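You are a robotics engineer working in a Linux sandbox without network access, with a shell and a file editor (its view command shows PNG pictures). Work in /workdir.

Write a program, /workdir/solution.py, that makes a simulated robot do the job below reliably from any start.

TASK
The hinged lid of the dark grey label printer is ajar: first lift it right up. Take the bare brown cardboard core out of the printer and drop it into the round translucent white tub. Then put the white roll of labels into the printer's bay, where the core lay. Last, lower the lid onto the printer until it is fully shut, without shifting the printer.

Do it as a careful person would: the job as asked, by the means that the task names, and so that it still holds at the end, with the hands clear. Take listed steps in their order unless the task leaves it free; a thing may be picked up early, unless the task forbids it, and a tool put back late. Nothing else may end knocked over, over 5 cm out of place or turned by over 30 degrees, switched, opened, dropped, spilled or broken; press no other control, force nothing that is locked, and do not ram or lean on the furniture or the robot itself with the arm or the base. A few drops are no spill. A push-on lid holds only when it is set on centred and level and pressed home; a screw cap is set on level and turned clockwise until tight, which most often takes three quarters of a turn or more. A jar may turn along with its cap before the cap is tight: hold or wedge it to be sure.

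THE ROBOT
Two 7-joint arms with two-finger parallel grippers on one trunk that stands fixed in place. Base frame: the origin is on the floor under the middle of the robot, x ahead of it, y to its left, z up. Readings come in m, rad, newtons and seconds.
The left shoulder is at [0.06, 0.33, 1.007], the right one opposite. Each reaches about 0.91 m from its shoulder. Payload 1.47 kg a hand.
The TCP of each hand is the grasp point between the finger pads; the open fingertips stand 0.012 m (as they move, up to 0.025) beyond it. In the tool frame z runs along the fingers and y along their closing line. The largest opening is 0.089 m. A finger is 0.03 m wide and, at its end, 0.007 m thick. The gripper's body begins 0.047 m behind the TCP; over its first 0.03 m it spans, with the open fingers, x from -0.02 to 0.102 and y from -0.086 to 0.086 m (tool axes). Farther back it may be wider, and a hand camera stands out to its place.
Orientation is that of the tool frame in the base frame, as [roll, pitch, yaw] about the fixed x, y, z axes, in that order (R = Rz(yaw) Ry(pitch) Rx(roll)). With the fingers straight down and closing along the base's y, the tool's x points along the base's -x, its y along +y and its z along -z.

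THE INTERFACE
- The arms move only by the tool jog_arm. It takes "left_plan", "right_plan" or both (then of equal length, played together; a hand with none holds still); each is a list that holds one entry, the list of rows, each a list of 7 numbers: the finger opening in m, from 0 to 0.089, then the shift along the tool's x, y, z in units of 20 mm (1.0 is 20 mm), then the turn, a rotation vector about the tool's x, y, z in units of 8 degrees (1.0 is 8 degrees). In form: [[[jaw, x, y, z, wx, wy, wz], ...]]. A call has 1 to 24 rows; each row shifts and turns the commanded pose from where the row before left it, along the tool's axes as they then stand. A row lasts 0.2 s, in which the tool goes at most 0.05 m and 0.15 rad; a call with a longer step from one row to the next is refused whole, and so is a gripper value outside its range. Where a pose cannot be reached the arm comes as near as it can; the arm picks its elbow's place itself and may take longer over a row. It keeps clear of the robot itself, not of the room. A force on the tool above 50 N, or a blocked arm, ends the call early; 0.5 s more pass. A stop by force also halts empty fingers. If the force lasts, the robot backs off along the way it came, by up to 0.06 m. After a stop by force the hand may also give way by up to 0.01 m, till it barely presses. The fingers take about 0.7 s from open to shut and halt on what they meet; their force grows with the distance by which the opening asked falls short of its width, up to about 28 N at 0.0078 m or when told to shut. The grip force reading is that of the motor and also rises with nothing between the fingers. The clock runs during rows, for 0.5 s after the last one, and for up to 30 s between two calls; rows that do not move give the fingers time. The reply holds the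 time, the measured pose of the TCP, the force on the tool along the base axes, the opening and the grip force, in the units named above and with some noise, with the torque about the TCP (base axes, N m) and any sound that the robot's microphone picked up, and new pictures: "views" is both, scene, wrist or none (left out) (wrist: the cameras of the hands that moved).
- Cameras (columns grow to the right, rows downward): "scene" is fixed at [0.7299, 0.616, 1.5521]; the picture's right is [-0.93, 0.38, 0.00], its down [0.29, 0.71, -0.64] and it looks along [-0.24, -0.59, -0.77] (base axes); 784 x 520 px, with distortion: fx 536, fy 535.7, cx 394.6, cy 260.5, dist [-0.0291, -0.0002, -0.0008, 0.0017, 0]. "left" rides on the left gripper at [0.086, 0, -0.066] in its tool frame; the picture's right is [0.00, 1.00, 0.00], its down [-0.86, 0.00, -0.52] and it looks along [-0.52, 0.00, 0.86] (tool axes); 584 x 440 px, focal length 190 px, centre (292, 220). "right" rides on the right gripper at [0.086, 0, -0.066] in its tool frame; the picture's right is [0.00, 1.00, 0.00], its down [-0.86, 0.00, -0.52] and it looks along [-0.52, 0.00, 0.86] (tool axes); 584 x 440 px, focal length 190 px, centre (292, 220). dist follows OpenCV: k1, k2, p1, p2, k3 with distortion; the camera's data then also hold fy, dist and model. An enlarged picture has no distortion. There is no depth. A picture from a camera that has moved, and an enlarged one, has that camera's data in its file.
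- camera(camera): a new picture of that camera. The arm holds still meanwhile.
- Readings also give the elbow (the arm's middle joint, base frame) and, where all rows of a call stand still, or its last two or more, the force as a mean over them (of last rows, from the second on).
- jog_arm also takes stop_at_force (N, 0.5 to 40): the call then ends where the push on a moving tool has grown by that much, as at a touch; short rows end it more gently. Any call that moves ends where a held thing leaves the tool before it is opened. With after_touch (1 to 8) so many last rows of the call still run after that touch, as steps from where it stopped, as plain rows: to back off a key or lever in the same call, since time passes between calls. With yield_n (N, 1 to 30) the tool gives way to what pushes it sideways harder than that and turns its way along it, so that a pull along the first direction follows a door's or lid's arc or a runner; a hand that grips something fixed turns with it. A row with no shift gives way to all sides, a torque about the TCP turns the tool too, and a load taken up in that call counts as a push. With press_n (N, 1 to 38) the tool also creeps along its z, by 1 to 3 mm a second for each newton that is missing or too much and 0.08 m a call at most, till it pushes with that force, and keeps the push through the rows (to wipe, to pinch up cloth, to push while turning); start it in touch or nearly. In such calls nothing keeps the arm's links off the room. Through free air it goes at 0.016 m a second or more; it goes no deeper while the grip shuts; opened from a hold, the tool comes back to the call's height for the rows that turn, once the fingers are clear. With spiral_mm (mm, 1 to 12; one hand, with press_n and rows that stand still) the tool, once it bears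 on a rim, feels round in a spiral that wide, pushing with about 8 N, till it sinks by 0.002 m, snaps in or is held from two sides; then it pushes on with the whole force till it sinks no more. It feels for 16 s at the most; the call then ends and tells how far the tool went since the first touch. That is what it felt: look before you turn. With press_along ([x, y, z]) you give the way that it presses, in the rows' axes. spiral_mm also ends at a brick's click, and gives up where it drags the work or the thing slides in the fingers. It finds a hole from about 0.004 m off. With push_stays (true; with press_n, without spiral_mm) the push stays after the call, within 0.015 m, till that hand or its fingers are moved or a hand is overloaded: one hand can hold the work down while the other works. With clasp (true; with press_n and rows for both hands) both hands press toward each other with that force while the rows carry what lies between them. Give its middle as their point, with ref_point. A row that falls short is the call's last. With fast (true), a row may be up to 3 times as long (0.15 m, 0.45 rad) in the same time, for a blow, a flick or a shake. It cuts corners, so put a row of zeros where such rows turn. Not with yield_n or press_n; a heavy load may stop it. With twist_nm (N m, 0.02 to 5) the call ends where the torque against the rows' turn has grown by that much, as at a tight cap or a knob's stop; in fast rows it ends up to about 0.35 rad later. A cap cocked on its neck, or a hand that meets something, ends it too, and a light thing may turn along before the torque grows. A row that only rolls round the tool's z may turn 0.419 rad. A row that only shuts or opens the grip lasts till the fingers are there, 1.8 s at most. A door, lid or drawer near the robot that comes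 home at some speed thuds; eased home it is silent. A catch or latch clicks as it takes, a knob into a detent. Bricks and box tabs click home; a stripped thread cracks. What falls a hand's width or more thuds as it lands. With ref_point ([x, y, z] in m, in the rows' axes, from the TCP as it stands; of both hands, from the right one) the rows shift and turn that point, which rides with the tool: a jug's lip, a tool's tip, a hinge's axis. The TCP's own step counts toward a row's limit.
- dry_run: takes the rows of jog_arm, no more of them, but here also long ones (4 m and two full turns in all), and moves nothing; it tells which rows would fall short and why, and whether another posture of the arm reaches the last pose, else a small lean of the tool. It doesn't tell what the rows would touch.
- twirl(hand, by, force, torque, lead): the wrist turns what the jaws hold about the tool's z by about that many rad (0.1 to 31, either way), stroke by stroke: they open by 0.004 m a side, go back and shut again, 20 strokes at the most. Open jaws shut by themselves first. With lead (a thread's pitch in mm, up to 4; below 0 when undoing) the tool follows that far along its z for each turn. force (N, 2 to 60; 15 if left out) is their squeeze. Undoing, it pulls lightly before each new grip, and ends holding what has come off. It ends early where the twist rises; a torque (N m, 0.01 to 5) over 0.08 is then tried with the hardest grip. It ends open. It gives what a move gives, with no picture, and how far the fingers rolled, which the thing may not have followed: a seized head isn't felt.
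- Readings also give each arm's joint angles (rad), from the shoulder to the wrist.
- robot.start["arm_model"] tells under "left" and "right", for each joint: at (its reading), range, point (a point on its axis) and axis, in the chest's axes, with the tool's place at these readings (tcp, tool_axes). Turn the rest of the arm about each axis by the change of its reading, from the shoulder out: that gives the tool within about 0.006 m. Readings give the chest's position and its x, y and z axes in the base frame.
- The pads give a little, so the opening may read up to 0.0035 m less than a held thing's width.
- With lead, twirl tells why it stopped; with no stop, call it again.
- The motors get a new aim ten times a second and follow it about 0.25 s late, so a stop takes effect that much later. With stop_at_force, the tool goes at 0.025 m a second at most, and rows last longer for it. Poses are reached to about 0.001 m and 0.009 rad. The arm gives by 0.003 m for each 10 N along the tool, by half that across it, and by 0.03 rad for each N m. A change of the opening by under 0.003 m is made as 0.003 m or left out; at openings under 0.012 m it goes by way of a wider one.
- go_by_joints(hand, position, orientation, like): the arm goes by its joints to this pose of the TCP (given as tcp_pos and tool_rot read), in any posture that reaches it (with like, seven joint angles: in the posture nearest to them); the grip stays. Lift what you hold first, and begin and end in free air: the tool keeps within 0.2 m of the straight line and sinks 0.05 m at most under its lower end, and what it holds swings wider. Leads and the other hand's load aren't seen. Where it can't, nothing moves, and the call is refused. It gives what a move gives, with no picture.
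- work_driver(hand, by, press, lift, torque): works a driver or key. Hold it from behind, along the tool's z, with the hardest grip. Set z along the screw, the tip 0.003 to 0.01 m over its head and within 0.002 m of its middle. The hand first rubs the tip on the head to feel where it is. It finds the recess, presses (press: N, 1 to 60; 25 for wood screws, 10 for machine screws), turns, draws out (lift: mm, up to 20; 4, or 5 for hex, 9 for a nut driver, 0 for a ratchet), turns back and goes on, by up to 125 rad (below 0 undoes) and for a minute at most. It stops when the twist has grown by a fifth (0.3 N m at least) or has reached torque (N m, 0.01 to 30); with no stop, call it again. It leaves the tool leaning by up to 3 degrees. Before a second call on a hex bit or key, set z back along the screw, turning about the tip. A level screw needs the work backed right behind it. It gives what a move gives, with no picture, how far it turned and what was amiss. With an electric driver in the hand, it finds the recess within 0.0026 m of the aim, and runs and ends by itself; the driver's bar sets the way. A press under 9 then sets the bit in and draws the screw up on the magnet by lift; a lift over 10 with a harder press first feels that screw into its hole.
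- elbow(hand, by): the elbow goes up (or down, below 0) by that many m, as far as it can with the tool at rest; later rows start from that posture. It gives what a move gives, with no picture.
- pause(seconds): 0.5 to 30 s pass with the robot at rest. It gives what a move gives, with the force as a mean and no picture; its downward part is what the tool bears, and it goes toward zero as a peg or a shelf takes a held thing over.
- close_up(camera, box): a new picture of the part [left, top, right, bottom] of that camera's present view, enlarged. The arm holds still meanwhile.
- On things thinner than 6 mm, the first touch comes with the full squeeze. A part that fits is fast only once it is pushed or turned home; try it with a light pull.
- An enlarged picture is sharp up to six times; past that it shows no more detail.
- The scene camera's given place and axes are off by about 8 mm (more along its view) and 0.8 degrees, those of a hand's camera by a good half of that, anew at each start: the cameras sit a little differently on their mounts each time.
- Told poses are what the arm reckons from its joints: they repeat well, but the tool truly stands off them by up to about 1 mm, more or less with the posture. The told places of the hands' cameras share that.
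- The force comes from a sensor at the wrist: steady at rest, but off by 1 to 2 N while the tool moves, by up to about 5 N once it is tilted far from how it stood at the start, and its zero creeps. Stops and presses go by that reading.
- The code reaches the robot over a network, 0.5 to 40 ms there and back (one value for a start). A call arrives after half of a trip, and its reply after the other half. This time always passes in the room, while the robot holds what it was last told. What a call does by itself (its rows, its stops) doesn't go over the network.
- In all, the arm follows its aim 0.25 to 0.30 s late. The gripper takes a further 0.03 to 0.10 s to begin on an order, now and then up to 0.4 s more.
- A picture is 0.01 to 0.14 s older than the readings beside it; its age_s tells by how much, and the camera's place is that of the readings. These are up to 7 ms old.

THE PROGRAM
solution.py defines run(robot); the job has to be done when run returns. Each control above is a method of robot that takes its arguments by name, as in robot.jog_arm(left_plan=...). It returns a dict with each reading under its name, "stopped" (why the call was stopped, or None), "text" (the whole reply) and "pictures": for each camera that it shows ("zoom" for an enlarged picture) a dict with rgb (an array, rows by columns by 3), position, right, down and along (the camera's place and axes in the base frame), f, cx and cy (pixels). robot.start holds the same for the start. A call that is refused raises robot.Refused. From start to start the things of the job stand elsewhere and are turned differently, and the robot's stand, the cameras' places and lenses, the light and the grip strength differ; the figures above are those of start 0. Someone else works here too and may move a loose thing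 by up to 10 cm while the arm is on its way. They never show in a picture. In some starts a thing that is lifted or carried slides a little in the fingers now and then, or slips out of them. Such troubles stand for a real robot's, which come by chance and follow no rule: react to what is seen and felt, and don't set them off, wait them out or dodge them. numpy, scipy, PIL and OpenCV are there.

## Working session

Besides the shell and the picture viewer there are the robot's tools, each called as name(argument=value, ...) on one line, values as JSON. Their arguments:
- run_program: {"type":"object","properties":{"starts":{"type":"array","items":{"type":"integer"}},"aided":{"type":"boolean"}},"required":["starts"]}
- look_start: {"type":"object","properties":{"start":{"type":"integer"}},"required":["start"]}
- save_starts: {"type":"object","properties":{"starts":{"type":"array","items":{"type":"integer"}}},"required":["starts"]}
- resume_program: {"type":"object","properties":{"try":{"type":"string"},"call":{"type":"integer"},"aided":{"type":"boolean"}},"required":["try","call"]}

Start 0 reads:
clock: 0.0
left_tcp_pos: [0.3264, 0.2158, 1.1575]
left_tool_rot: [-3.14, 0.0, 3.141]
left_force: [0.0, 0.0, 0.0]
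left_ft_torque: [0.0, 0.0, 0.0]
left_gripper_width: 0.0888
left_finger_force: 0.0
left_joint angles: [1.107, -0.663, -0.414, 2.0, -0.253, 1.754, -2.416]
left_elbow: [0.0149, 0.4671, 1.2681]
right_tcp_pos: [0.3733, -0.1184, 1.0702]
right_tool_rot: [3.141, 0.0, 3.142]
right_force: [0.0, 0.0, 0.0]
right_ft_torque: [0.0, 0.0, 0.0]
right_gripper_width: 0.0888
right_finger_force: 0.1
right_joint angles: [0.955, -0.361, -0.298, 2.087, -0.105, 1.401, -2.449]
right_elbow: [0.04, -0.3849, 1.2987]
chest position: [-0.0001, 0.0001, 1.0071]
chest axes: [[1.0, 0.0, 0.0], [0.0, 1.0, 0.0], [0.0, 0.0, 1.0]]
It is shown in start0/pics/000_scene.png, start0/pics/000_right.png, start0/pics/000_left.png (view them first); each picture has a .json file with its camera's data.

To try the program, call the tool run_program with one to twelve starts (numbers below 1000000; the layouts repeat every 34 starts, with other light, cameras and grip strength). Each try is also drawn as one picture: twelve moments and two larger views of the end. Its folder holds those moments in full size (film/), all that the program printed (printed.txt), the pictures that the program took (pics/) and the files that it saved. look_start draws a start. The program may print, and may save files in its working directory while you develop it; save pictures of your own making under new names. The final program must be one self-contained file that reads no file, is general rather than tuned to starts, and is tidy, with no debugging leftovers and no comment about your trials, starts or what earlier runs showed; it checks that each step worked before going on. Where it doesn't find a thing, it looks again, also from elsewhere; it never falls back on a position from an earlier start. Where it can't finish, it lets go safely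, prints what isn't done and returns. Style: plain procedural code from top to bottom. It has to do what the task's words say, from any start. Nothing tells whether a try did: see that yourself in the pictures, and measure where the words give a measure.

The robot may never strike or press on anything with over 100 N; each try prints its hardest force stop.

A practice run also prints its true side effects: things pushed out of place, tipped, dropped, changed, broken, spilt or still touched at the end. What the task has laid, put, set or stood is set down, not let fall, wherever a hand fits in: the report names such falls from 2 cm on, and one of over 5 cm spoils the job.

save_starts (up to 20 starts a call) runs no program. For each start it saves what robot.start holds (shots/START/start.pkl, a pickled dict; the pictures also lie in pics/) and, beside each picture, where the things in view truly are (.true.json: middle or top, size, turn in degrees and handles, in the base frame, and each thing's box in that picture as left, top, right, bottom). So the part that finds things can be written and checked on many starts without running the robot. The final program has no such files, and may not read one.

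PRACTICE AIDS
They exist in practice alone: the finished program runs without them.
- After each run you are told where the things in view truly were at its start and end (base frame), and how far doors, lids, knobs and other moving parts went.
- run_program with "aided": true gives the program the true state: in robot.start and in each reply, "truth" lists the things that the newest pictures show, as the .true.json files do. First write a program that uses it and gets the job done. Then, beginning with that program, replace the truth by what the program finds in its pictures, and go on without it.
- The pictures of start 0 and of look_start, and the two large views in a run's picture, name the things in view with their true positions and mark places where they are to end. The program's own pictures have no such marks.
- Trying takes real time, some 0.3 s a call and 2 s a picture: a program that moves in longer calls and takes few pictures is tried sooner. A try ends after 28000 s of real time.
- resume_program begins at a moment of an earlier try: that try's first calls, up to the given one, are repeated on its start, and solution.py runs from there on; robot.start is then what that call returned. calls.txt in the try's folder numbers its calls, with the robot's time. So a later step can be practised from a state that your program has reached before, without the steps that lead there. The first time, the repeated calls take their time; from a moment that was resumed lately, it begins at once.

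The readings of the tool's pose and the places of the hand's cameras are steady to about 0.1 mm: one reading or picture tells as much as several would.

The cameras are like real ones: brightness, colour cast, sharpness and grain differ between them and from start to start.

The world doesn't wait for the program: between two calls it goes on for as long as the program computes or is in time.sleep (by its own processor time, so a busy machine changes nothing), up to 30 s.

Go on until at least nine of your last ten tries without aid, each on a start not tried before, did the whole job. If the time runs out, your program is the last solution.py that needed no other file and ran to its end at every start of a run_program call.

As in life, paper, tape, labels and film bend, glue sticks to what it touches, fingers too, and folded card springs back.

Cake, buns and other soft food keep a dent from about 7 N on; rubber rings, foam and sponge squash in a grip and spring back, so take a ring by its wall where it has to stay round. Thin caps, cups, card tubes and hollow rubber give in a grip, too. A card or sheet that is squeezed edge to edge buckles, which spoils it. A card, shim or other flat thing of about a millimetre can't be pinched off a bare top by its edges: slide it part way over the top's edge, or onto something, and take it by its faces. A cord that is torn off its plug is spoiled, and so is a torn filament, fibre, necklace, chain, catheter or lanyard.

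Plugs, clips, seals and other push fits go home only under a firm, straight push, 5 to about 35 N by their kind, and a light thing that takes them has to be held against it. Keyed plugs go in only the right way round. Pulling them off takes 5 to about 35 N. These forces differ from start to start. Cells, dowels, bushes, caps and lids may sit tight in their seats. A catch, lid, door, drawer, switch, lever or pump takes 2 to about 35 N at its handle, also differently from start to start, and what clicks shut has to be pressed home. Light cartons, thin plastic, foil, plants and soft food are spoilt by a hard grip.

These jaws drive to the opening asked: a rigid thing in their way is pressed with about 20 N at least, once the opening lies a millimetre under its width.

```bash
cd /workdir; ls -laR . | head -50; cat start0/pics/*.json; nproc; free -g; python3 -c "import cv2, scipy, numpy; print(cv2.__version__, scipy.__version__, numpy.__version__)"; python3 --version; pip list 2>/dev/null
```

```text
.:
total 16
drwxr-xr-x  4 agent agent 4096 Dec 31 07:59 .
drwxr-xr-x 22 root  root  4096 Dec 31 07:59 ..
drwxr-xr-x  2 agent agent 4096 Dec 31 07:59 pics
drwxr-xr-x  3 agent agent 4096 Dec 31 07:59 start0

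./pics:
total 8
drwxr-xr-x 2 agent agent 4096 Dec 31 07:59 .
drwxr-xr-x 4 agent agent 4096 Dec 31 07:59 ..

./start0:
total 12
drwxr-xr-x 3 agent agent 4096 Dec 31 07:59 .
drwxr-xr-x 4 agent agent 4096 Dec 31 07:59 ..
drwxr-xr-x 2 agent agent 4096 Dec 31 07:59 pics

./start0/pics:
total 1320
drwxr-xr-x 2 agent agent   4096 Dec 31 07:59 .
drwxr-xr-x 3 agent agent   4096 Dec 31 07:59 ..
-rw-r--r-- 1 agent agent    196 Jan  1  1970 000_left.json
-rw-r--r-- 1 agent agent 371584 Jan  1  1970 000_left.png
-rw-r--r-- 1 agent agent    197 Jan  1  1970 000_right.json
-rw-r--r-- 1 agent agent 364039 Jan  1  1970 000_right.png
-rw-r--r-- 1 agent agent    275 Jan  1  1970 000_scene.json
-rw-r--r-- 1 agent agent 593034 Jan  1  1970 000_scene.png
{"position": [0.2395, 0.2147, 1.2239], "right": [0.0013, 1.0, -0.0025], "down": [0.8555, 0.0003, 0.5178], "along": [0.5178, -0.0028, -0.8555], "f": 189.5, "cx": 292.0, "cy": 220.0, "age_s": 0.027}{"position": [0.2854, -0.1185, 1.136], "right": [0.0005, 1.0, -0.0002], "down": [0.8559, -0.0003, 0.5173], "along": [0.5173, -0.0005, -0.8559], "f": 189.5, "cx": 292.0, "cy": 220.0, "age_s": 0.039}{"position": [0.7299, 0.616, 1.5521], "right": [-0.9258, 0.378, 0.0], "down": [0.2918, 0.7147, -0.6356], "along": [-0.2403, -0.5884, -0.772], "f": 536.0, "cx": 394.6, "cy": 260.5, "fy": 535.7, "dist": [-0.0291, -0.0002, -0.0008, 0.0017, 0], "model": "radial", "age_s": 0.037}2
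               total        used        free      shared  buff/cache   available
Mem:               3           0           3           0           0           3
Swap:              0           0           0
4.12.0 1.16.1 2.3.5
Python 3.13.15
```

View /workdir/start0/pics/000_scene.png

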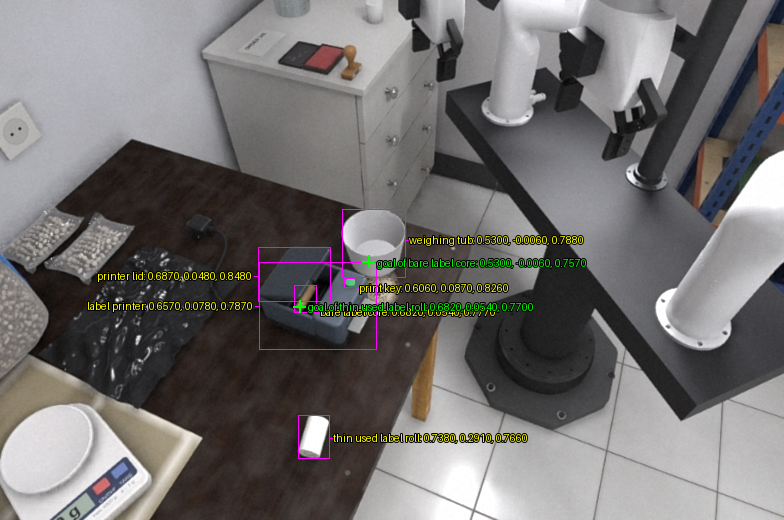

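View /workdir/start0/pics/000_right.png

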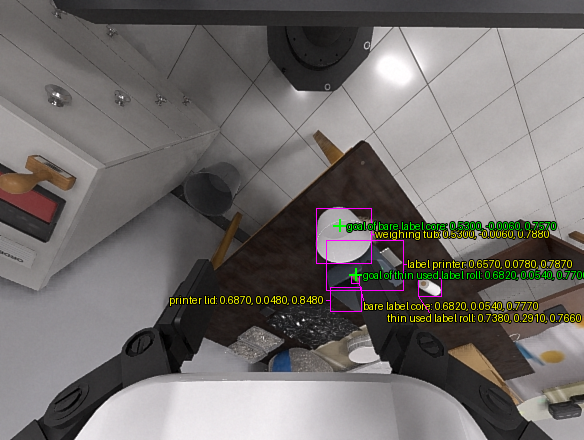

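View /workdir/start0/pics/000_left.png

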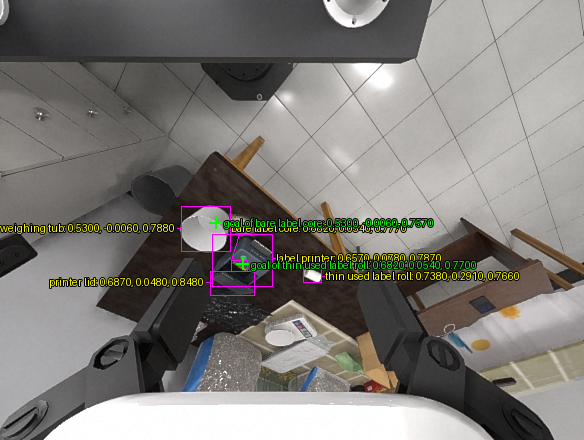

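save_starts(starts=[0,1,2,3,4,5,6,7,8,9,10,11,12,13,14,15,16,17,18,19])

```text
shots/0: start.pkl, pics/000_scene.true.json, pics/000_right.true.json, pics/000_left.true.json
shots/1: start.pkl, pics/000_scene.true.json, pics/000_right.true.json, pics/000_left.true.json
shots/2: start.pkl, pics/000_scene.true.json, pics/000_right.true.json, pics/000_left.true.json
shots/3: start.pkl, pics/000_scene.true.json, pics/000_right.true.json, pics/000_left.true.json
shots/4: start.pkl, pics/000_scene.true.json, pics/000_right.true.json, pics/000_left.true.json
shots/5: start.pkl, pics/000_scene.true.json, pics/000_right.true.json, pics/000_left.true.json
shots/6: start.pkl, pics/000_scene.true.json, pics/000_right.true.json, pics/000_left.true.json
shots/7: start.pkl, pics/000_scene.true.json, pics/000_right.true.json, pics/000_left.true.json
shots/8: start.pkl, pics/000_scene.true.json, pics/000_right.true.json, pics/000_left.true.json
shots/9: start.pkl, pics/000_scene.true.json, pics/000_right.true.json, pics/000_left.true.json
shots/10: start.pkl, pics/000_scene.true.json, pics/000_right.true.json, pics/000_left.true.json
shots/11: start.pkl, pics/000_scene.true.json, pics/000_right.true.json, pics/000_left.true.json
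shots/12: start.pkl, pics/000_scene.true.json, pics/000_right.true.json, pics/000_left.true.json
shots/13: start.pkl, pics/000_scene.true.json, pics/000_right.true.json, pics/000_left.true.json
shots/14: start.pkl, pics/000_scene.true.json, pics/000_right.true.json, pics/000_left.true.json
shots/15: start.pkl, pics/000_scene.true.json, pics/000_right.true.json, pics/000_left.true.json
shots/16: start.pkl, pics/000_scene.true.json, pics/000_right.true.json, pics/000_left.true.json
shots/17: start.pkl, pics/000_scene.true.json, pics/000_right.true.json, pics/000_left.true.json
shots/18: start.pkl, pics/000_scene.true.json, pics/000_right.true.json, pics/000_left.true.json
shots/19: start.pkl, pics/000_scene.true.json, pics/000_right.true.json, pics/000_left.true.json
```

```bash
cd /workdir; ls -R shots/0; cat shots/0/pics/000_scene.true.json; echo; python3 -c "
import pickle
d=pickle.load(open('shots/0/start.pkl','rb'))
for k,v in d.items():
    if k=='pictures':
        for c,p in v.items(): print(c,{a:(b if a!='rgb' else b.shape) for a,b in p.items()})
    else: print(k,v)
"
```

```text
shots/0:
pics
start.pkl

shots/0/pics:
000_left.json
000_left.png
000_left.true.json
000_right.json
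000_right.png
000_right.true.json
000_scene.json
000_scene.png
000_scene.true.json
{"time_s": 0.0, "things": [{"name": "printer lid", "centre": [0.687, 0.048, 0.848], "handles": [[0.654, 0.082, 0.872]], "moves": "turns", "axis": [0.71, 0.71, 0.0], "pivot": [0.718, 0.018, 0.824], "now": 24.6, "shut_open": [0.0, 105.0], "box": [258, 247, 330, 301]}, {"name": "bare label core", "centre": [0.682, 0.054, 0.777], "size": [0.052, 0.015, 0.015], "yaw": -135.0, "tilt": 0, "foot_top_z": [0.77, 0.785], "box": [294, 285, 316, 312]}, {"name": "weighing tub", "centre": [0.53, -0.006, 0.788], "size": [0.114, 0.111, 0.075], "yaw": -50.0, "tilt": 0, "foot_top_z": [0.75, 0.825], "box": [342, 209, 405, 277]}, {"name": "thin used label roll", "centre": [0.738, 0.291, 0.766], "size": [0.052, 0.032, 0.032], "yaw": -123.0, "tilt": 0, "foot_top_z": [0.75, 0.782], "box": [298, 415, 329, 458]}, {"name": "printer's roll bay", "top": [0.682, 0.054, 0.77], "size": [0.096, 0.086], "yaw": -135.0}, {"name": "print key", "centre": [0.606, 0.087, 0.826], "handles": [[0.606, 0.087, 0.829]], "moves": "slides", "axis": [0.0, 0.0, -1.0], "now": -0.0, "shut_open": [0.0, 0.002], "box": [344, 278, 355, 287]}, {"name": "label printer", "centre": [0.657, 0.078, 0.787], "size": [0.112, 0.172, 0.075], "yaw": -135.0, "tilt": 0, "foot_top_z": [0.75, 0.825], "box": [259, 262, 376, 349]}]}
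stopped None
text clock: 0.0
left_tcp_pos: [0.3264, 0.2158, 1.1575]
left_tool_rot: [-3.14, 0.0, 3.141]
left_force: [0.0, 0.0, 0.0]
left_ft_torque: [0.0, 0.0, 0.0]
left_gripper_width: 0.0888
left_finger_force: 0.0
left_joint angles: [1.107, -0.663, -0.414, 2.0, -0.253, 1.754, -2.416]
left_elbow: [0.0149, 0.4671, 1.2681]
right_tcp_pos: [0.3733, -0.1184, 1.0702]
right_tool_rot: [3.141, 0.0, 3.142]
right_force: [0.0, 0.0, 0.0]
right_ft_torque: [0.0, 0.0, 0.0]
right_gripper_width: 0.0888
right_finger_force: 0.1
right_joint angles: [0.955, -0.361, -0.298, 2.087, -0.105, 1.401, -2.449]
right_elbow: [0.04, -0.3849, 1.2987]
chest position: [-0.0001, 0.0001, 1.0071]
chest axes: [[1.0, 0.0, 0.0], [0.0, 1.0, 0.0], [0.0, 0.0, 1.0]]
clock 0.0
left_tcp_pos [0.3264, 0.2158, 1.1575]
left_tool_rot [-3.14, 0.0, 3.141]
left_force [0.0, 0.0, 0.0]
left_ft_torque [0.0, 0.0, 0.0]
left_gripper_width 0.0888
left_finger_force 0.0
left_joint angles [1.107, -0.663, -0.414, 2.0, -0.253, 1.754, -2.416]
left_elbow [0.0149, 0.4671, 1.2681]
right_tcp_pos [0.3733, -0.1184, 1.0702]
right_tool_rot [3.141, 0.0, 3.142]
right_force [0.0, 0.0, 0.0]
right_ft_torque [0.0, 0.0, 0.0]
right_gripper_width 0.0888
right_finger_force 0.1
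right_joint angles [0.955, -0.361, -0.298, 2.087, -0.105, 1.401, -2.449]
right_elbow [0.04, -0.3849, 1.2987]
chest position [-0.0001, 0.0001, 1.0071]
chest axes [[1.0, 0.0, 0.0], [0.0, 1.0, 0.0], [0.0, 0.0, 1.0]]
scene {'position': array([0.7299, 0.616 , 1.5521]), 'right': array([-0.9258,  0.378 ,  0.    ]), 'down': array([ 0.2918,  0.7147, -0.6356]), 'along': array([-0.2403, -0.5884, -0.772 ]), 'f': 536.0, 'cx': 394.6, 'cy': 260.5, 'fy': 535.7, 'dist': array([-0.0291, -0.0002, -0.0008,  0.0017,  0.    ]), 'model': 'radial', 'age_s': 0.037, 'rgb': (520, 784, 3)}
right {'position': array([ 0.2854, -0.1185,  1.136 ]), 'right': array([ 5.e-04,  1.e+00, -2.e-04]), 'down': array([ 8.559e-01, -3.000e-04,  5.173e-01]), 'along': array([ 5.173e-01, -5.000e-04, -8.559e-01]), 'f': 189.5, 'cx': 292.0, 'cy': 220.0, 'age_s': 0.039, 'rgb': (440, 584, 3)}
left {'position': array([0.2395, 0.2147, 1.2239]), 'right': array([ 0.0013,  1.    , -0.0025]), 'down': array([8.555e-01, 3.000e-04, 5.178e-01]), 'along': array([ 0.5178, -0.0028, -0.8555]), 'f': 189.5, 'cx': 292.0, 'cy': 220.0, 'age_s': 0.027, 'rgb': (440, 584, 3)}
arm_model {'left': {'at': [1.10602, -0.6627, -0.41294, 2.00085, -0.25255, 1.75318, -2.41588], 'range': [[-3.05433, 3.05433], [-2.02458, 2.05949], [-3.05433, 3.05433], [-0.05236, 3.15905], [-3.05433, 3.05433], [-1.65806, 3.10669], [-3.05433, 3.05433]], 'point': [[0.06, 0.33, 0.0], [0.06, 0.33, 0.0], [-0.0208, 0.4911, 0.231], [0.015, 0.4667, 0.2606], [0.2695, 0.267, 0.3972], [0.2695, 0.267, 0.3972], [0.3264, 0.2163, 0.3004]], 'axis': [[0.0, 0.0, -1.0], [0.8939, 0.4483, 0.0], [0.2758, -0.55, -0.7883], [0.6769, 0.6934, -0.2469], [-0.7353, 0.6524, -0.1837], [0.6639, 0.7478, -0.0013], [-0.0009, 0.0025, 1.0]], 'slides': [False, False, False, False, False, False, False], 'tcp': [0.3265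, 0.2159, 0.1506], 'tool_axes': [[-1.0, 0.0003, -0.0009], [0.0003, 1.0, -0.0025], [0.0009, -0.0025, -1.0]]}, 'right': {'at': [0.95557, -0.36093, -0.2981, 2.08776, -0.10542, 1.40098, -2.448], 'range': [[-3.05433, 3.05433], [-2.02458, 2.05949], [-3.05433, 3.05433], [-0.05236, 3.15905], [-3.05433, 3.05433], [-1.65806, 3.10669], [-3.05433, 3.05433]], 'point': [[0.06, -0.33, 0.0], [0.06, -0.33, 0.0], [0.0003, -0.4145, 0.2741], [0.04, -0.385, 0.2918], [0.3148, -0.1672, 0.3099], [0.3148, -0.1672, 0.3099], [0.3732, -0.1186, 0.2129]], 'axis': [[0.0, 0.0, 1.0], [-0.8166, 0.5772, 0.0], [-0.2038, -0.2883, 0.9356], [-0.6221, 0.7761, 0.1037], [0.7579, 0.6301, -0.169], [-0.6393, 0.769, 0.0], [0.0001, 0.0001, -1.0]], 'slides': [False, False, False, False, False, False, False], 'tcp': [0.3733, -0.1186, 0.0631], 'tool_axes': [[-1.0, 0.0, -0.0001], [0.0, 1.0, 0.0001], [0.0001, 0.0001, -1.0]]}}
```

```bash
cd /workdir; cat > summ.py <<'E'
import json,sys,pickle,numpy as np,glob,os
for s in sorted(int(os.path.basename(p)) for p in glob.glob('shots/*')):
    T={}
    for c in ['left','right','scene']:
        for t in json.load(open(f'shots/{s}/pics/000_{c}.true.json'))['things']: T[t['name']]=t
    d=pickle.load(open(f'shots/{s}/start.pkl','rb'))
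    print('==',s,'chest',d['chest position'],'cam',d['pictures']['scene']['position'], d['pictures']['scene']['f'], d['left_tcp_pos'], d['right_tcp_pos'])
    for n,t in sorted(T.items()):
        print('   ',n,{k:v for k,v in t.items() if k not in('name','box','moves')})
E
python3 summ.py
```

```text
== 0 chest [-0.0001, 0.0001, 1.0071] cam [0.7299 0.616  1.5521] 536.0 [0.3264, 0.2158, 1.1575] [0.3733, -0.1184, 1.0702]
    bare label core {'centre': [0.682, 0.054, 0.777], 'size': [0.052, 0.015, 0.015], 'yaw': -135.0, 'tilt': 0, 'foot_top_z': [0.77, 0.785]}
    label printer {'centre': [0.657, 0.078, 0.787], 'size': [0.112, 0.172, 0.075], 'yaw': -135.0, 'tilt': 0, 'foot_top_z': [0.75, 0.825]}
    print key {'centre': [0.606, 0.087, 0.826], 'handles': [[0.606, 0.087, 0.829]], 'axis': [0.0, 0.0, -1.0], 'now': -0.0, 'shut_open': [0.0, 0.002]}
    printer lid {'centre': [0.687, 0.048, 0.848], 'handles': [[0.654, 0.082, 0.872]], 'axis': [0.71, 0.71, 0.0], 'pivot': [0.718, 0.018, 0.824], 'now': 24.6, 'shut_open': [0.0, 105.0]}
    printer's roll bay {'top': [0.682, 0.054, 0.77], 'size': [0.096, 0.086], 'yaw': -135.0}
    thin used label roll {'centre': [0.738, 0.291, 0.766], 'size': [0.052, 0.032, 0.032], 'yaw': -123.0, 'tilt': 0, 'foot_top_z': [0.75, 0.782]}
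    weighing tub {'centre': [0.53, -0.006, 0.788], 'size': [0.114, 0.111, 0.075], 'yaw': -50.0, 'tilt': 0, 'foot_top_z': [0.75, 0.825]}
== 1 chest [0.0002, 0.0001, 1.0071] cam [0.9814 0.8144 1.6762] 677.0 [0.4255, 0.1828, 1.0791] [0.3724, -0.1208, 1.1451]
    bare label core {'centre': [0.646, 0.019, 0.777], 'size': [0.052, 0.015, 0.015], 'yaw': -135.0, 'tilt': 0, 'foot_top_z': [0.77, 0.785]}
    label printer {'centre': [0.622, 0.043, 0.787], 'size': [0.112, 0.172, 0.075], 'yaw': -135.0, 'tilt': 0, 'foot_top_z': [0.75, 0.825]}
    print key {'centre': [0.571, 0.052, 0.826], 'handles': [[0.571, 0.052, 0.829]], 'axis': [0.0, 0.0, -1.0], 'now': -0.0, 'shut_open': [0.0, 0.002]}
    printer lid {'centre': [0.652, 0.013, 0.848], 'handles': [[0.619, 0.046, 0.872]], 'axis': [0.71, 0.71, 0.0], 'pivot': [0.682, -0.018, 0.824], 'now': 24.6, 'shut_open': [0.0, 105.0]}
    printer's roll bay {'top': [0.646, 0.019, 0.77], 'size': [0.096, 0.086], 'yaw': -135.0}
    thin used label roll {'centre': [0.694, 0.254, 0.766], 'size': [0.052, 0.032, 0.032], 'yaw': -33.0, 'tilt': 0, 'foot_top_z': [0.75, 0.782]}
    weighing tub {'centre': [0.498, -0.082, 0.788], 'size': [0.114, 0.111, 0.075], 'yaw': 30.0, 'tilt': 0, 'foot_top_z': [0.75, 0.825]}
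== 2 chest [0.0001, 0.0001, 1.0069] cam [0.6199 0.604  1.4141] 563.9 [0.3664, 0.1373, 1.0822] [0.434, -0.1606, 1.0637]
    bare label core {'centre': [0.682, -0.017, 0.777], 'size': [0.052, 0.015, 0.015], 'yaw': -135.0, 'tilt': 0, 'foot_top_z': [0.77, 0.785]}
    label printer {'centre': [0.657, 0.008, 0.787], 'size': [0.112, 0.172, 0.075], 'yaw': -135.0, 'tilt': 0, 'foot_top_z': [0.75, 0.825]}
    print key {'centre': [0.606, 0.016, 0.826], 'handles': [[0.606, 0.016, 0.829]], 'axis': [0.0, 0.0, -1.0], 'now': -0.0, 'shut_open': [0.0, 0.002]}
    printer lid {'centre': [0.687, -0.022, 0.848], 'handles': [[0.654, 0.011, 0.872]], 'axis': [0.71, 0.71, 0.0], 'pivot': [0.718, -0.053, 0.824], 'now': 24.6, 'shut_open': [0.0, 105.0]}
    printer's roll bay {'top': [0.682, -0.017, 0.77], 'size': [0.096, 0.086], 'yaw': -135.0}
    thin used label roll {'centre': [0.634, 0.186, 0.766], 'size': [0.052, 0.032, 0.032], 'yaw': -72.0, 'tilt': 0, 'foot_top_z': [0.75, 0.782]}
    weighing tub {'centre': [0.542, -0.097, 0.788], 'size': [0.114, 0.111, 0.075], 'yaw': -130.0, 'tilt': 0, 'foot_top_z': [0.75, 0.825]}
== 3 chest [-0.0002, -0.0001, 1.0068] cam [0.6795 0.5736 1.5733] 518.9 [0.4173, 0.1995, 1.0872] [0.4367, -0.1534, 1.0689]
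    bare label core {'centre': [0.611, -0.017, 0.777], 'size': [0.052, 0.015, 0.015], 'yaw': -135.0, 'tilt': 0, 'foot_top_z': [0.77, 0.785]}
    label printer {'centre': [0.586, 0.008, 0.787], 'size': [0.112, 0.172, 0.075], 'yaw': -135.0, 'tilt': 0, 'foot_top_z': [0.75, 0.825]}
    label printer cord {'centre': [0.726, -0.12, 0.764], 'corners': [[0.734, -0.239, 0.781], [0.725, -0.05, 0.762], [0.65, -0.056, 0.762], [0.734, -0.239, 0.781]], 'top_z': 0.781}
    label printer plug {'centre': [0.756, -0.26, 0.771], 'size': [0.036, 0.04, 0.043], 'yaw': -135.0, 'tilt': 4, 'foot_top_z': [0.749, 0.794]}
    print key {'centre': [0.535, 0.016, 0.826], 'handles': [[0.535, 0.016, 0.829]], 'axis': [0.0, 0.0, -1.0], 'now': -0.0, 'shut_open': [0.0, 0.002]}
    printer lid {'centre': [0.616, -0.022, 0.848], 'handles': [[0.583, 0.011, 0.872]], 'axis': [0.71, 0.71, 0.0], 'pivot': [0.647, -0.053, 0.824], 'now': 24.6, 'shut_open': [0.0, 105.0]}
    printer's roll bay {'top': [0.611, -0.017, 0.77], 'size': [0.096, 0.086], 'yaw': -135.0}
    thin used label roll {'centre': [0.651, 0.296, 0.766], 'size': [0.052, 0.032, 0.032], 'yaw': -7.0, 'tilt': 0, 'foot_top_z': [0.75, 0.782]}
    weighing tub {'centre': [0.399, -0.066, 0.788], 'size': [0.114, 0.111, 0.075], 'yaw': -83.0, 'tilt': 0, 'foot_top_z': [0.75, 0.825]}
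== 4 chest [-0.0001, 0.0002, 1.007] cam [1.036  0.3076 1.5435] 589.0 [0.3769, 0.1055, 1.1277] [0.426, -0.2493, 1.0619]
    bare label core {'centre': [0.682, -0.017, 0.777], 'size': [0.052, 0.015, 0.015], 'yaw': -135.0, 'tilt': 0, 'foot_top_z': [0.77, 0.785]}
    label printer {'centre': [0.657, 0.008, 0.787], 'size': [0.112, 0.172, 0.075], 'yaw': -135.0, 'tilt': 0, 'foot_top_z': [0.75, 0.825]}
    print key {'centre': [0.606, 0.016, 0.826], 'handles': [[0.606, 0.016, 0.829]], 'axis': [0.0, 0.0, -1.0], 'now': -0.0, 'shut_open': [0.0, 0.002]}
    printer lid {'centre': [0.687, -0.022, 0.848], 'handles': [[0.654, 0.011, 0.872]], 'axis': [0.71, 0.71, 0.0], 'pivot': [0.718, -0.053, 0.824], 'now': 24.6, 'shut_open': [0.0, 105.0]}
    printer's roll bay {'top': [0.682, -0.017, 0.77], 'size': [0.096, 0.086], 'yaw': -135.0}
    rubber stamp {'centre': [0.389, -0.615, 0.839], 'size': [0.062, 0.032, 0.078], 'yaw': -135.0, 'tilt': 0, 'foot_top_z': [0.8, 0.878], 'handles': [[0.389, -0.615, 0.861]]}
    thin used label roll {'centre': [0.634, 0.19, 0.766], 'size': [0.052, 0.032, 0.032], 'yaw': -10.0, 'tilt': 0, 'foot_top_z': [0.75, 0.782]}
    weighing tub {'centre': [0.718, -0.324, 0.788], 'size': [0.114, 0.111, 0.075], 'yaw': -161.0, 'tilt': 0, 'foot_top_z': [0.75, 0.825]}
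== 5 chest [0.0001, 0.0002, 1.0069] cam [0.4699 0.6332 1.8949] 677.0 [0.3739, 0.1157, 1.1158] [0.3445, -0.1861, 1.1643]
    bare label core {'centre': [0.611, -0.017, 0.777], 'size': [0.052, 0.015, 0.015], 'yaw': -135.0, 'tilt': 0, 'foot_top_z': [0.77, 0.785]}
    label printer {'centre': [0.586, 0.008, 0.787], 'size': [0.112, 0.172, 0.075], 'yaw': -135.0, 'tilt': 0, 'foot_top_z': [0.75, 0.825]}
    print key {'centre': [0.535, 0.016, 0.826], 'handles': [[0.535, 0.016, 0.829]], 'axis': [0.0, 0.0, -1.0], 'now': -0.0, 'shut_open': [0.0, 0.002]}
    printer lid {'centre': [0.616, -0.022, 0.848], 'handles': [[0.583, 0.011, 0.872]], 'axis': [0.71, 0.71, 0.0], 'pivot': [0.647, -0.053, 0.824], 'now': 24.6, 'shut_open': [0.0, 105.0]}
    printer's roll bay {'top': [0.611, -0.017, 0.77], 'size': [0.096, 0.086], 'yaw': -135.0}
    thin used label roll {'centre': [0.733, 0.164, 0.766], 'size': [0.052, 0.032, 0.032], 'yaw': -126.0, 'tilt': 0, 'foot_top_z': [0.75, 0.782]}
    weighing tub {'centre': [0.622, -0.313, 0.788], 'size': [0.114, 0.111, 0.075], 'yaw': 160.0, 'tilt': 0, 'foot_top_z': [0.75, 0.825]}
== 6 chest [0.0, -0.0001, 1.007] cam [0.5343 0.5819 1.5979] 568.0 [0.3335, 0.2049, 1.1549] [0.3801, -0.0931, 1.1403]
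    bare label core {'centre': [0.646, 0.019, 0.777], 'size': [0.052, 0.015, 0.015], 'yaw': -135.0, 'tilt': 0, 'foot_top_z': [0.77, 0.785]}
    print key {'centre': [0.571, 0.052, 0.826], 'handles': [[0.571, 0.052, 0.829]], 'axis': [0.0, 0.0, -1.0], 'now': -0.0, 'shut_open': [0.0, 0.002]}
    printer lid {'centre': [0.652, 0.013, 0.848], 'handles': [[0.619, 0.046, 0.872]], 'axis': [0.71, 0.71, 0.0], 'pivot': [0.682, -0.018, 0.824], 'now': 24.6, 'shut_open': [0.0, 105.0]}
    printer's roll bay {'top': [0.646, 0.019, 0.77], 'size': [0.096, 0.086], 'yaw': -135.0}
    thin used label roll {'centre': [0.69, 0.3, 0.766], 'size': [0.052, 0.032, 0.032], 'yaw': 111.0, 'tilt': 0, 'foot_top_z': [0.75, 0.782]}
    weighing tub {'centre': [0.476, -0.026, 0.788], 'size': [0.114, 0.111, 0.075], 'yaw': 92.0, 'tilt': 0, 'foot_top_z': [0.75, 0.825]}
== 7 chest [-0.0, -0.0001, 1.0069] cam [0.5772 0.585  1.6661] 541.2 [0.3411, 0.1933, 1.1376] [0.3675, -0.1362, 1.0898]
    bare label core {'centre': [0.611, -0.017, 0.777], 'size': [0.052, 0.015, 0.015], 'yaw': -135.0, 'tilt': 0, 'foot_top_z': [0.77, 0.785]}
    label printer {'centre': [0.586, 0.008, 0.787], 'size': [0.112, 0.172, 0.075], 'yaw': -135.0, 'tilt': 0, 'foot_top_z': [0.75, 0.825]}
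    print key {'centre': [0.535, 0.016, 0.826], 'handles': [[0.535, 0.016, 0.829]], 'axis': [0.0, 0.0, -1.0], 'now': -0.0, 'shut_open': [0.0, 0.002]}
    printer lid {'centre': [0.616, -0.022, 0.848], 'handles': [[0.583, 0.011, 0.872]], 'axis': [0.71, 0.71, 0.0], 'pivot': [0.647, -0.053, 0.824], 'now': 24.6, 'shut_open': [0.0, 105.0]}
    printer's roll bay {'top': [0.611, -0.017, 0.77], 'size': [0.096, 0.086], 'yaw': -135.0}
    thin used label roll {'centre': [0.723, 0.345, 0.766], 'size': [0.052, 0.032, 0.032], 'yaw': 153.0, 'tilt': 0, 'foot_top_z': [0.75, 0.782]}
    weighing tub {'centre': [0.39, -0.02, 0.788], 'size': [0.114, 0.111, 0.075], 'yaw': -132.0, 'tilt': 0, 'foot_top_z': [0.75, 0.825]}
== 8 chest [-0.0001, 0.0001, 1.007] cam [0.9851 0.4342 1.3385] 567.6 [0.4479, 0.2149, 1.0571] [0.3652, -0.1405, 1.1086]
    bare label core {'centre': [0.682, -0.017, 0.777], 'size': [0.052, 0.015, 0.015], 'yaw': -135.0, 'tilt': 0, 'foot_top_z': [0.77, 0.785]}
    label printer {'centre': [0.657, 0.008, 0.787], 'size': [0.112, 0.172, 0.075], 'yaw': -135.0, 'tilt': 0, 'foot_top_z': [0.75, 0.825]}
    print key {'centre': [0.606, 0.016, 0.826], 'handles': [[0.606, 0.016, 0.829]], 'axis': [0.0, 0.0, -1.0], 'now': -0.0, 'shut_open': [0.0, 0.002]}
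    printer lid {'centre': [0.687, -0.022, 0.848], 'handles': [[0.654, 0.011, 0.872]], 'axis': [0.71, 0.71, 0.0], 'pivot': [0.718, -0.053, 0.824], 'now': 24.6, 'shut_open': [0.0, 105.0]}
    printer's roll bay {'top': [0.682, -0.017, 0.77], 'size': [0.096, 0.086], 'yaw': -135.0}
    thin used label roll {'centre': [0.645, 0.157, 0.766], 'size': [0.052, 0.032, 0.032], 'yaw': -61.0, 'tilt': 0, 'foot_top_z': [0.75, 0.782]}
    weighing tub {'centre': [0.473, -0.083, 0.788], 'size': [0.114, 0.111, 0.075], 'yaw': 169.0, 'tilt': 0, 'foot_top_z': [0.75, 0.825]}
== 9 chest [0.0, 0.0001, 1.0071] cam [0.5962 0.5749 1.5278] 677.0 [0.3606, 0.1527, 1.1501] [0.3708, -0.1254, 1.1536]
    bare label core {'centre': [0.646, 0.019, 0.777], 'size': [0.052, 0.015, 0.015], 'yaw': -135.0, 'tilt': 0, 'foot_top_z': [0.77, 0.785]}
    print key {'centre': [0.571, 0.052, 0.826], 'handles': [[0.571, 0.052, 0.829]], 'axis': [0.0, 0.0, -1.0], 'now': -0.0, 'shut_open': [0.0, 0.002]}
    printer lid {'centre': [0.652, 0.013, 0.848], 'handles': [[0.619, 0.046, 0.872]], 'axis': [0.71, 0.71, 0.0], 'pivot': [0.682, -0.018, 0.824], 'now': 24.6, 'shut_open': [0.0, 105.0]}
    printer's roll bay {'top': [0.646, 0.019, 0.77], 'size': [0.096, 0.086], 'yaw': -135.0}
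    thin used label roll {'centre': [0.766, 0.113, 0.766], 'size': [0.052, 0.032, 0.032], 'yaw': -64.0, 'tilt': 0, 'foot_top_z': [0.75, 0.782]}
    weighing tub {'centre': [0.474, -0.04, 0.788], 'size': [0.114, 0.111, 0.075], 'yaw': 136.0, 'tilt': 0, 'foot_top_z': [0.75, 0.825]}
== 10 chest [0.0, -0.0002, 1.007] cam [1.0245 0.5169 1.4492] 524.3 [0.4082, 0.2188, 1.0899] [0.3738, -0.1176, 1.1161]
    bare label core {'centre': [0.646, 0.019, 0.777], 'size': [0.052, 0.015, 0.015], 'yaw': -135.0, 'tilt': 0, 'foot_top_z': [0.77, 0.785]}
    label printer {'centre': [0.622, 0.043, 0.787], 'size': [0.112, 0.172, 0.075], 'yaw': -135.0, 'tilt': 0, 'foot_top_z': [0.75, 0.825]}
    print key {'centre': [0.571, 0.052, 0.826], 'handles': [[0.571, 0.052, 0.829]], 'axis': [0.0, 0.0, -1.0], 'now': -0.0, 'shut_open': [0.0, 0.002]}
    printer lid {'centre': [0.652, 0.013, 0.848], 'handles': [[0.619, 0.046, 0.872]], 'axis': [0.71, 0.71, 0.0], 'pivot': [0.682, -0.018, 0.824], 'now': 24.6, 'shut_open': [0.0, 105.0]}
    printer's roll bay {'top': [0.646, 0.019, 0.77], 'size': [0.096, 0.086], 'yaw': -135.0}
    thin used label roll {'centre': [0.674, 0.326, 0.766], 'size': [0.052, 0.032, 0.032], 'yaw': 125.0, 'tilt': 0, 'foot_top_z': [0.75, 0.782]}
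    weighing tub {'centre': [0.561, -0.152, 0.788], 'size': [0.114, 0.111, 0.075], 'yaw': -45.0, 'tilt': 0, 'foot_top_z': [0.75, 0.825]}
== 11 chest [-0.0001, 0.0001, 1.007] cam [0.5026 0.5839 1.5579] 552.0 [0.3375, 0.199, 1.162] [0.3774, -0.1035, 1.1089]
    bare label core {'centre': [0.646, 0.018, 0.777], 'size': [0.052, 0.015, 0.015], 'yaw': -135.0, 'tilt': 0, 'foot_top_z': [0.77, 0.785]}
    label printer {'centre': [0.622, 0.043, 0.787], 'size': [0.112, 0.172, 0.075], 'yaw': -135.0, 'tilt': 0, 'foot_top_z': [0.75, 0.825]}
    print key {'centre': [0.571, 0.052, 0.826], 'handles': [[0.571, 0.052, 0.829]], 'axis': [0.0, 0.0, -1.0], 'now': -0.0, 'shut_open': [0.0, 0.002]}
    printer lid {'centre': [0.652, 0.013, 0.848], 'handles': [[0.619, 0.046, 0.872]], 'axis': [0.71, 0.71, 0.0], 'pivot': [0.682, -0.018, 0.824], 'now': 24.6, 'shut_open': [0.0, 105.0]}
    printer's roll bay {'top': [0.646, 0.018, 0.77], 'size': [0.096, 0.086], 'yaw': -135.0}
    thin used label roll {'centre': [0.691, 0.24, 0.766], 'size': [0.052, 0.032, 0.032], 'yaw': 93.0, 'tilt': 0, 'foot_top_z': [0.75, 0.782]}
    weighing tub {'centre': [0.537, -0.148, 0.788], 'size': [0.114, 0.111, 0.075], 'yaw': 136.0, 'tilt': 0, 'foot_top_z': [0.75, 0.825]}
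== 12 chest [-0.0, 0.0, 1.0068] cam [0.8961 0.5707 1.4211] 579.2 [0.3504, 0.1755, 1.1481] [0.4174, -0.2002, 1.0643]
    bare label core {'centre': [0.646, 0.019, 0.777], 'size': [0.052, 0.015, 0.015], 'yaw': -135.0, 'tilt': 0, 'foot_top_z': [0.77, 0.785]}
    label printer {'centre': [0.622, 0.043, 0.787], 'size': [0.112, 0.172, 0.075], 'yaw': -135.0, 'tilt': 0, 'foot_top_z': [0.75, 0.825]}
    print key {'centre': [0.571, 0.052, 0.826], 'handles': [[0.571, 0.052, 0.829]], 'axis': [0.0, 0.0, -1.0], 'now': -0.0, 'shut_open': [0.0, 0.002]}
    printer lid {'centre': [0.652, 0.013, 0.848], 'handles': [[0.619, 0.046, 0.872]], 'axis': [0.71, 0.71, 0.0], 'pivot': [0.682, -0.018, 0.824], 'now': 24.6, 'shut_open': [0.0, 105.0]}
    printer's roll bay {'top': [0.646, 0.019, 0.77], 'size': [0.096, 0.086], 'yaw': -135.0}
    thin used label roll {'centre': [0.776, 0.117, 0.766], 'size': [0.052, 0.032, 0.032], 'yaw': -104.0, 'tilt': 0, 'foot_top_z': [0.75, 0.782]}
    weighing tub {'centre': [0.533, -0.078, 0.788], 'size': [0.114, 0.111, 0.075], 'yaw': 35.0, 'tilt': 0, 'foot_top_z': [0.75, 0.825]}
== 13 chest [0.0, -0.0001, 1.007] cam [0.9491 0.3434 1.5182] 523.3 [0.3676, 0.1353, 1.1561] [0.3526, -0.1717, 1.1591]
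    bare label core {'centre': [0.611, -0.017, 0.777], 'size': [0.052, 0.015, 0.015], 'yaw': -135.0, 'tilt': 0, 'foot_top_z': [0.77, 0.785]}
    label printer {'centre': [0.586, 0.008, 0.787], 'size': [0.112, 0.172, 0.075], 'yaw': -135.0, 'tilt': 0, 'foot_top_z': [0.75, 0.825]}
    print key {'centre': [0.535, 0.016, 0.826], 'handles': [[0.535, 0.016, 0.829]], 'axis': [0.0, 0.0, -1.0], 'now': -0.0, 'shut_open': [0.0, 0.002]}
    printer lid {'centre': [0.616, -0.022, 0.848], 'handles': [[0.583, 0.011, 0.872]], 'axis': [0.71, 0.71, 0.0], 'pivot': [0.647, -0.053, 0.824], 'now': 24.6, 'shut_open': [0.0, 105.0]}
    printer's roll bay {'top': [0.611, -0.017, 0.77], 'size': [0.096, 0.086], 'yaw': -135.0}
    thin used label roll {'centre': [0.612, 0.234, 0.766], 'size': [0.052, 0.032, 0.032], 'yaw': 121.0, 'tilt': 0, 'foot_top_z': [0.75, 0.782]}
    weighing tub {'centre': [0.385, -0.071, 0.788], 'size': [0.114, 0.111, 0.075], 'yaw': -122.0, 'tilt': 0, 'foot_top_z': [0.75, 0.825]}
== 14 chest [-0.0001, -0.0, 1.0069] cam [0.624  0.6159 1.4441] 587.4 [0.41, 0.2152, 1.0572] [0.3447, -0.1846, 1.1081]
    bare label core {'centre': [0.646, 0.018, 0.777], 'size': [0.052, 0.015, 0.015], 'yaw': -135.0, 'tilt': 0, 'foot_top_z': [0.77, 0.785]}
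    label printer {'centre': [0.622, 0.043, 0.787], 'size': [0.112, 0.172, 0.075], 'yaw': -135.0, 'tilt': 0, 'foot_top_z': [0.75, 0.825]}
    print key {'centre': [0.571, 0.052, 0.826], 'handles': [[0.571, 0.052, 0.829]], 'axis': [0.0, 0.0, -1.0], 'now': -0.0, 'shut_open': [0.0, 0.002]}
    printer lid {'centre': [0.652, 0.013, 0.848], 'handles': [[0.619, 0.046, 0.872]], 'axis': [0.71, 0.71, 0.0], 'pivot': [0.682, -0.018, 0.824], 'now': 24.6, 'shut_open': [0.0, 105.0]}
    printer's roll bay {'top': [0.646, 0.018, 0.77], 'size': [0.096, 0.086], 'yaw': -135.0}
    thin used label roll {'centre': [0.769, 0.109, 0.766], 'size': [0.052, 0.032, 0.032], 'yaw': -70.0, 'tilt': 0, 'foot_top_z': [0.75, 0.782]}
    weighing tub {'centre': [0.66, -0.254, 0.788], 'size': [0.114, 0.111, 0.075], 'yaw': 105.0, 'tilt': 0, 'foot_top_z': [0.75, 0.825]}
== 15 chest [0.0, -0.0002, 1.007] cam [0.8629 0.4861 1.3909] 556.0 [0.3754, 0.1123, 1.1067] [0.4147, -0.2057, 1.0664]
    bare label core {'centre': [0.646, -0.052, 0.777], 'size': [0.052, 0.015, 0.015], 'yaw': -135.0, 'tilt': 0, 'foot_top_z': [0.77, 0.785]}
    label printer {'centre': [0.622, -0.027, 0.787], 'size': [0.112, 0.172, 0.075], 'yaw': -135.0, 'tilt': 0, 'foot_top_z': [0.75, 0.825]}
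    print key {'centre': [0.571, -0.019, 0.826], 'handles': [[0.571, -0.019, 0.829]], 'axis': [0.0, 0.0, -1.0], 'now': -0.0, 'shut_open': [0.0, 0.002]}
    printer lid {'centre': [0.652, -0.058, 0.848], 'handles': [[0.619, -0.024, 0.872]], 'axis': [0.71, 0.71, 0.0], 'pivot': [0.682, -0.088, 0.824], 'now': 24.6, 'shut_open': [0.0, 105.0]}
    printer's roll bay {'top': [0.646, -0.052, 0.77], 'size': [0.096, 0.086], 'yaw': -135.0}
    thin used label roll {'centre': [0.597, 0.141, 0.766], 'size': [0.052, 0.032, 0.032], 'yaw': -22.0, 'tilt': 0, 'foot_top_z': [0.75, 0.782]}
    weighing tub {'centre': [0.643, -0.313, 0.788], 'size': [0.114, 0.111, 0.075], 'yaw': -93.0, 'tilt': 0, 'foot_top_z': [0.75, 0.825]}
== 16 chest [0.0001, -0.0001, 1.0071] cam [0.3062 0.6133 1.5086] 591.2 [0.3398, 0.1953, 1.1656] [0.4309, -0.1699, 1.0633]
    bare label core {'centre': [0.717, 0.019, 0.777], 'size': [0.052, 0.015, 0.015], 'yaw': -135.0, 'tilt': 0, 'foot_top_z': [0.77, 0.785]}
    label printer {'centre': [0.692, 0.043, 0.787], 'size': [0.112, 0.172, 0.075], 'yaw': -135.0, 'tilt': 0, 'foot_top_z': [0.75, 0.825]}
    print key {'centre': [0.641, 0.052, 0.826], 'handles': [[0.641, 0.052, 0.829]], 'axis': [0.0, 0.0, -1.0], 'now': -0.0, 'shut_open': [0.0, 0.002]}
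    printer lid {'centre': [0.723, 0.013, 0.848], 'handles': [[0.689, 0.046, 0.872]], 'axis': [0.71, 0.71, 0.0], 'pivot': [0.753, -0.018, 0.824], 'now': 24.6, 'shut_open': [0.0, 105.0]}
    thin used label roll {'centre': [0.73, 0.309, 0.766], 'size': [0.052, 0.032, 0.032], 'yaw': 122.0, 'tilt': 0, 'foot_top_z': [0.75, 0.782]}
    weighing tub {'centre': [0.547, -0.016, 0.788], 'size': [0.114, 0.111, 0.075], 'yaw': 142.0, 'tilt': 0, 'foot_top_z': [0.75, 0.825]}
== 17 chest [0.0, -0.0002, 1.007] cam [0.8796 0.5329 1.3331] 577.8 [0.3608, 0.1515, 1.1289] [0.426, -0.1804, 1.069]
    bare label core {'centre': [0.682, -0.017, 0.777], 'size': [0.052, 0.015, 0.015], 'yaw': -135.0, 'tilt': 0, 'foot_top_z': [0.77, 0.785]}
    label printer {'centre': [0.657, 0.008, 0.787], 'size': [0.112, 0.172, 0.075], 'yaw': -135.0, 'tilt': 0, 'foot_top_z': [0.75, 0.825]}
    print key {'centre': [0.606, 0.016, 0.826], 'handles': [[0.606, 0.016, 0.829]], 'axis': [0.0, 0.0, -1.0], 'now': -0.0, 'shut_open': [0.0, 0.002]}
    printer lid {'centre': [0.687, -0.022, 0.848], 'handles': [[0.654, 0.011, 0.872]], 'axis': [0.71, 0.71, 0.0], 'pivot': [0.718, -0.053, 0.824], 'now': 24.6, 'shut_open': [0.0, 105.0]}
    printer's roll bay {'top': [0.682, -0.017, 0.77], 'size': [0.096, 0.086], 'yaw': -135.0}
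    thin used label roll {'centre': [0.592, 0.172, 0.766], 'size': [0.052, 0.032, 0.032], 'yaw': 157.0, 'tilt': 0, 'foot_top_z': [0.75, 0.782]}
    weighing tub {'centre': [0.579, -0.128, 0.788], 'size': [0.114, 0.111, 0.075], 'yaw': 64.0, 'tilt': 0, 'foot_top_z': [0.75, 0.825]}
== 18 chest [-0.0001, 0.0001, 1.0071] cam [0.625  0.5852 1.4886] 641.0 [0.3677, 0.1337, 1.1039] [0.362, -0.149, 1.0875]
    bare label core {'centre': [0.646, -0.052, 0.777], 'size': [0.052, 0.015, 0.015], 'yaw': -135.0, 'tilt': 0, 'foot_top_z': [0.77, 0.785]}
    label printer {'centre': [0.622, -0.027, 0.787], 'size': [0.112, 0.172, 0.075], 'yaw': -135.0, 'tilt': 0, 'foot_top_z': [0.75, 0.825]}
    print key {'centre': [0.571, -0.019, 0.826], 'handles': [[0.571, -0.019, 0.829]], 'axis': [0.0, 0.0, -1.0], 'now': -0.0, 'shut_open': [0.0, 0.002]}
    printer lid {'centre': [0.652, -0.058, 0.848], 'handles': [[0.619, -0.024, 0.872]], 'axis': [0.71, 0.71, 0.0], 'pivot': [0.682, -0.088, 0.824], 'now': 24.6, 'shut_open': [0.0, 105.0]}
    printer's roll bay {'top': [0.646, -0.052, 0.77], 'size': [0.096, 0.086], 'yaw': -135.0}
    thin used label roll {'centre': [0.814, 0.07, 0.766], 'size': [0.052, 0.032, 0.032], 'yaw': 55.0, 'tilt': 0, 'foot_top_z': [0.75, 0.782]}
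    weighing tub {'centre': [0.581, -0.206, 0.788], 'size': [0.114, 0.111, 0.075], 'yaw': 130.0, 'tilt': 0, 'foot_top_z': [0.75, 0.825]}
== 19 chest [0.0001, -0.0001, 1.0068] cam [0.8256 0.5263 1.4916] 578.7 [0.4228, 0.1875, 1.0752] [0.3752, -0.1093, 1.0734]
    bare label core {'centre': [0.682, 0.054, 0.777], 'size': [0.052, 0.015, 0.015], 'yaw': -135.0, 'tilt': 0, 'foot_top_z': [0.77, 0.785]}
    label printer {'centre': [0.657, 0.079, 0.787], 'size': [0.112, 0.172, 0.075], 'yaw': -135.0, 'tilt': 0, 'foot_top_z': [0.75, 0.825]}
    print key {'centre': [0.606, 0.087, 0.826], 'handles': [[0.606, 0.087, 0.829]], 'axis': [0.0, 0.0, -1.0], 'now': -0.0, 'shut_open': [0.0, 0.002]}
    printer lid {'centre': [0.687, 0.048, 0.848], 'handles': [[0.654, 0.082, 0.872]], 'axis': [0.71, 0.71, 0.0], 'pivot': [0.718, 0.018, 0.824], 'now': 24.6, 'shut_open': [0.0, 105.0]}
    printer's roll bay {'top': [0.682, 0.054, 0.77], 'size': [0.096, 0.086], 'yaw': -135.0}
    thin used label roll {'centre': [0.725, 0.188, 0.766], 'size': [0.052, 0.032, 0.032], 'yaw': -76.0, 'tilt': 0, 'foot_top_z': [0.75, 0.782]}
    weighing tub {'centre': [0.5, -0.006, 0.788], 'size': [0.114, 0.111, 0.075], 'yaw': -114.0, 'tilt': 0, 'foot_top_z': [0.75, 0.825]}
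```

```bash
cd /workdir; mkdir -p v; cat > mont.py <<'E'
import cv2,sys,numpy as np
def mont(ims,nc):
    h=max(i.shape[0] for i in ims); w=max(i.shape[1] for i in ims)
    nr=(len(ims)+nc-1)//nc
    o=np.zeros((nr*h,nc*w,3),np.uint8)
    for k,i in enumerate(ims): o[k//nc*h:k//nc*h+i.shape[0],k%nc*w:k%nc*w+i.shape[1]]=i
    return o
if __name__=='__main__':
    out=sys.argv[1]; nc=int(sys.argv[2]); ims=[]
    for f in sys.argv[3:]:
        i=cv2.imread(f); cv2.putText(i,f[-34:],(4,14),0,0.45,(0,255,255),1); ims.append(i)
    cv2.imwrite(out,mont(ims,nc))
E
for k in 0 1 2 3 4; do python3 mont.py v/m$k.png 2 $(for i in 0 1 2 3; do echo shots/$((k*4+i))/pics/000_scene.png; done); done
```

```text
(no output)
```

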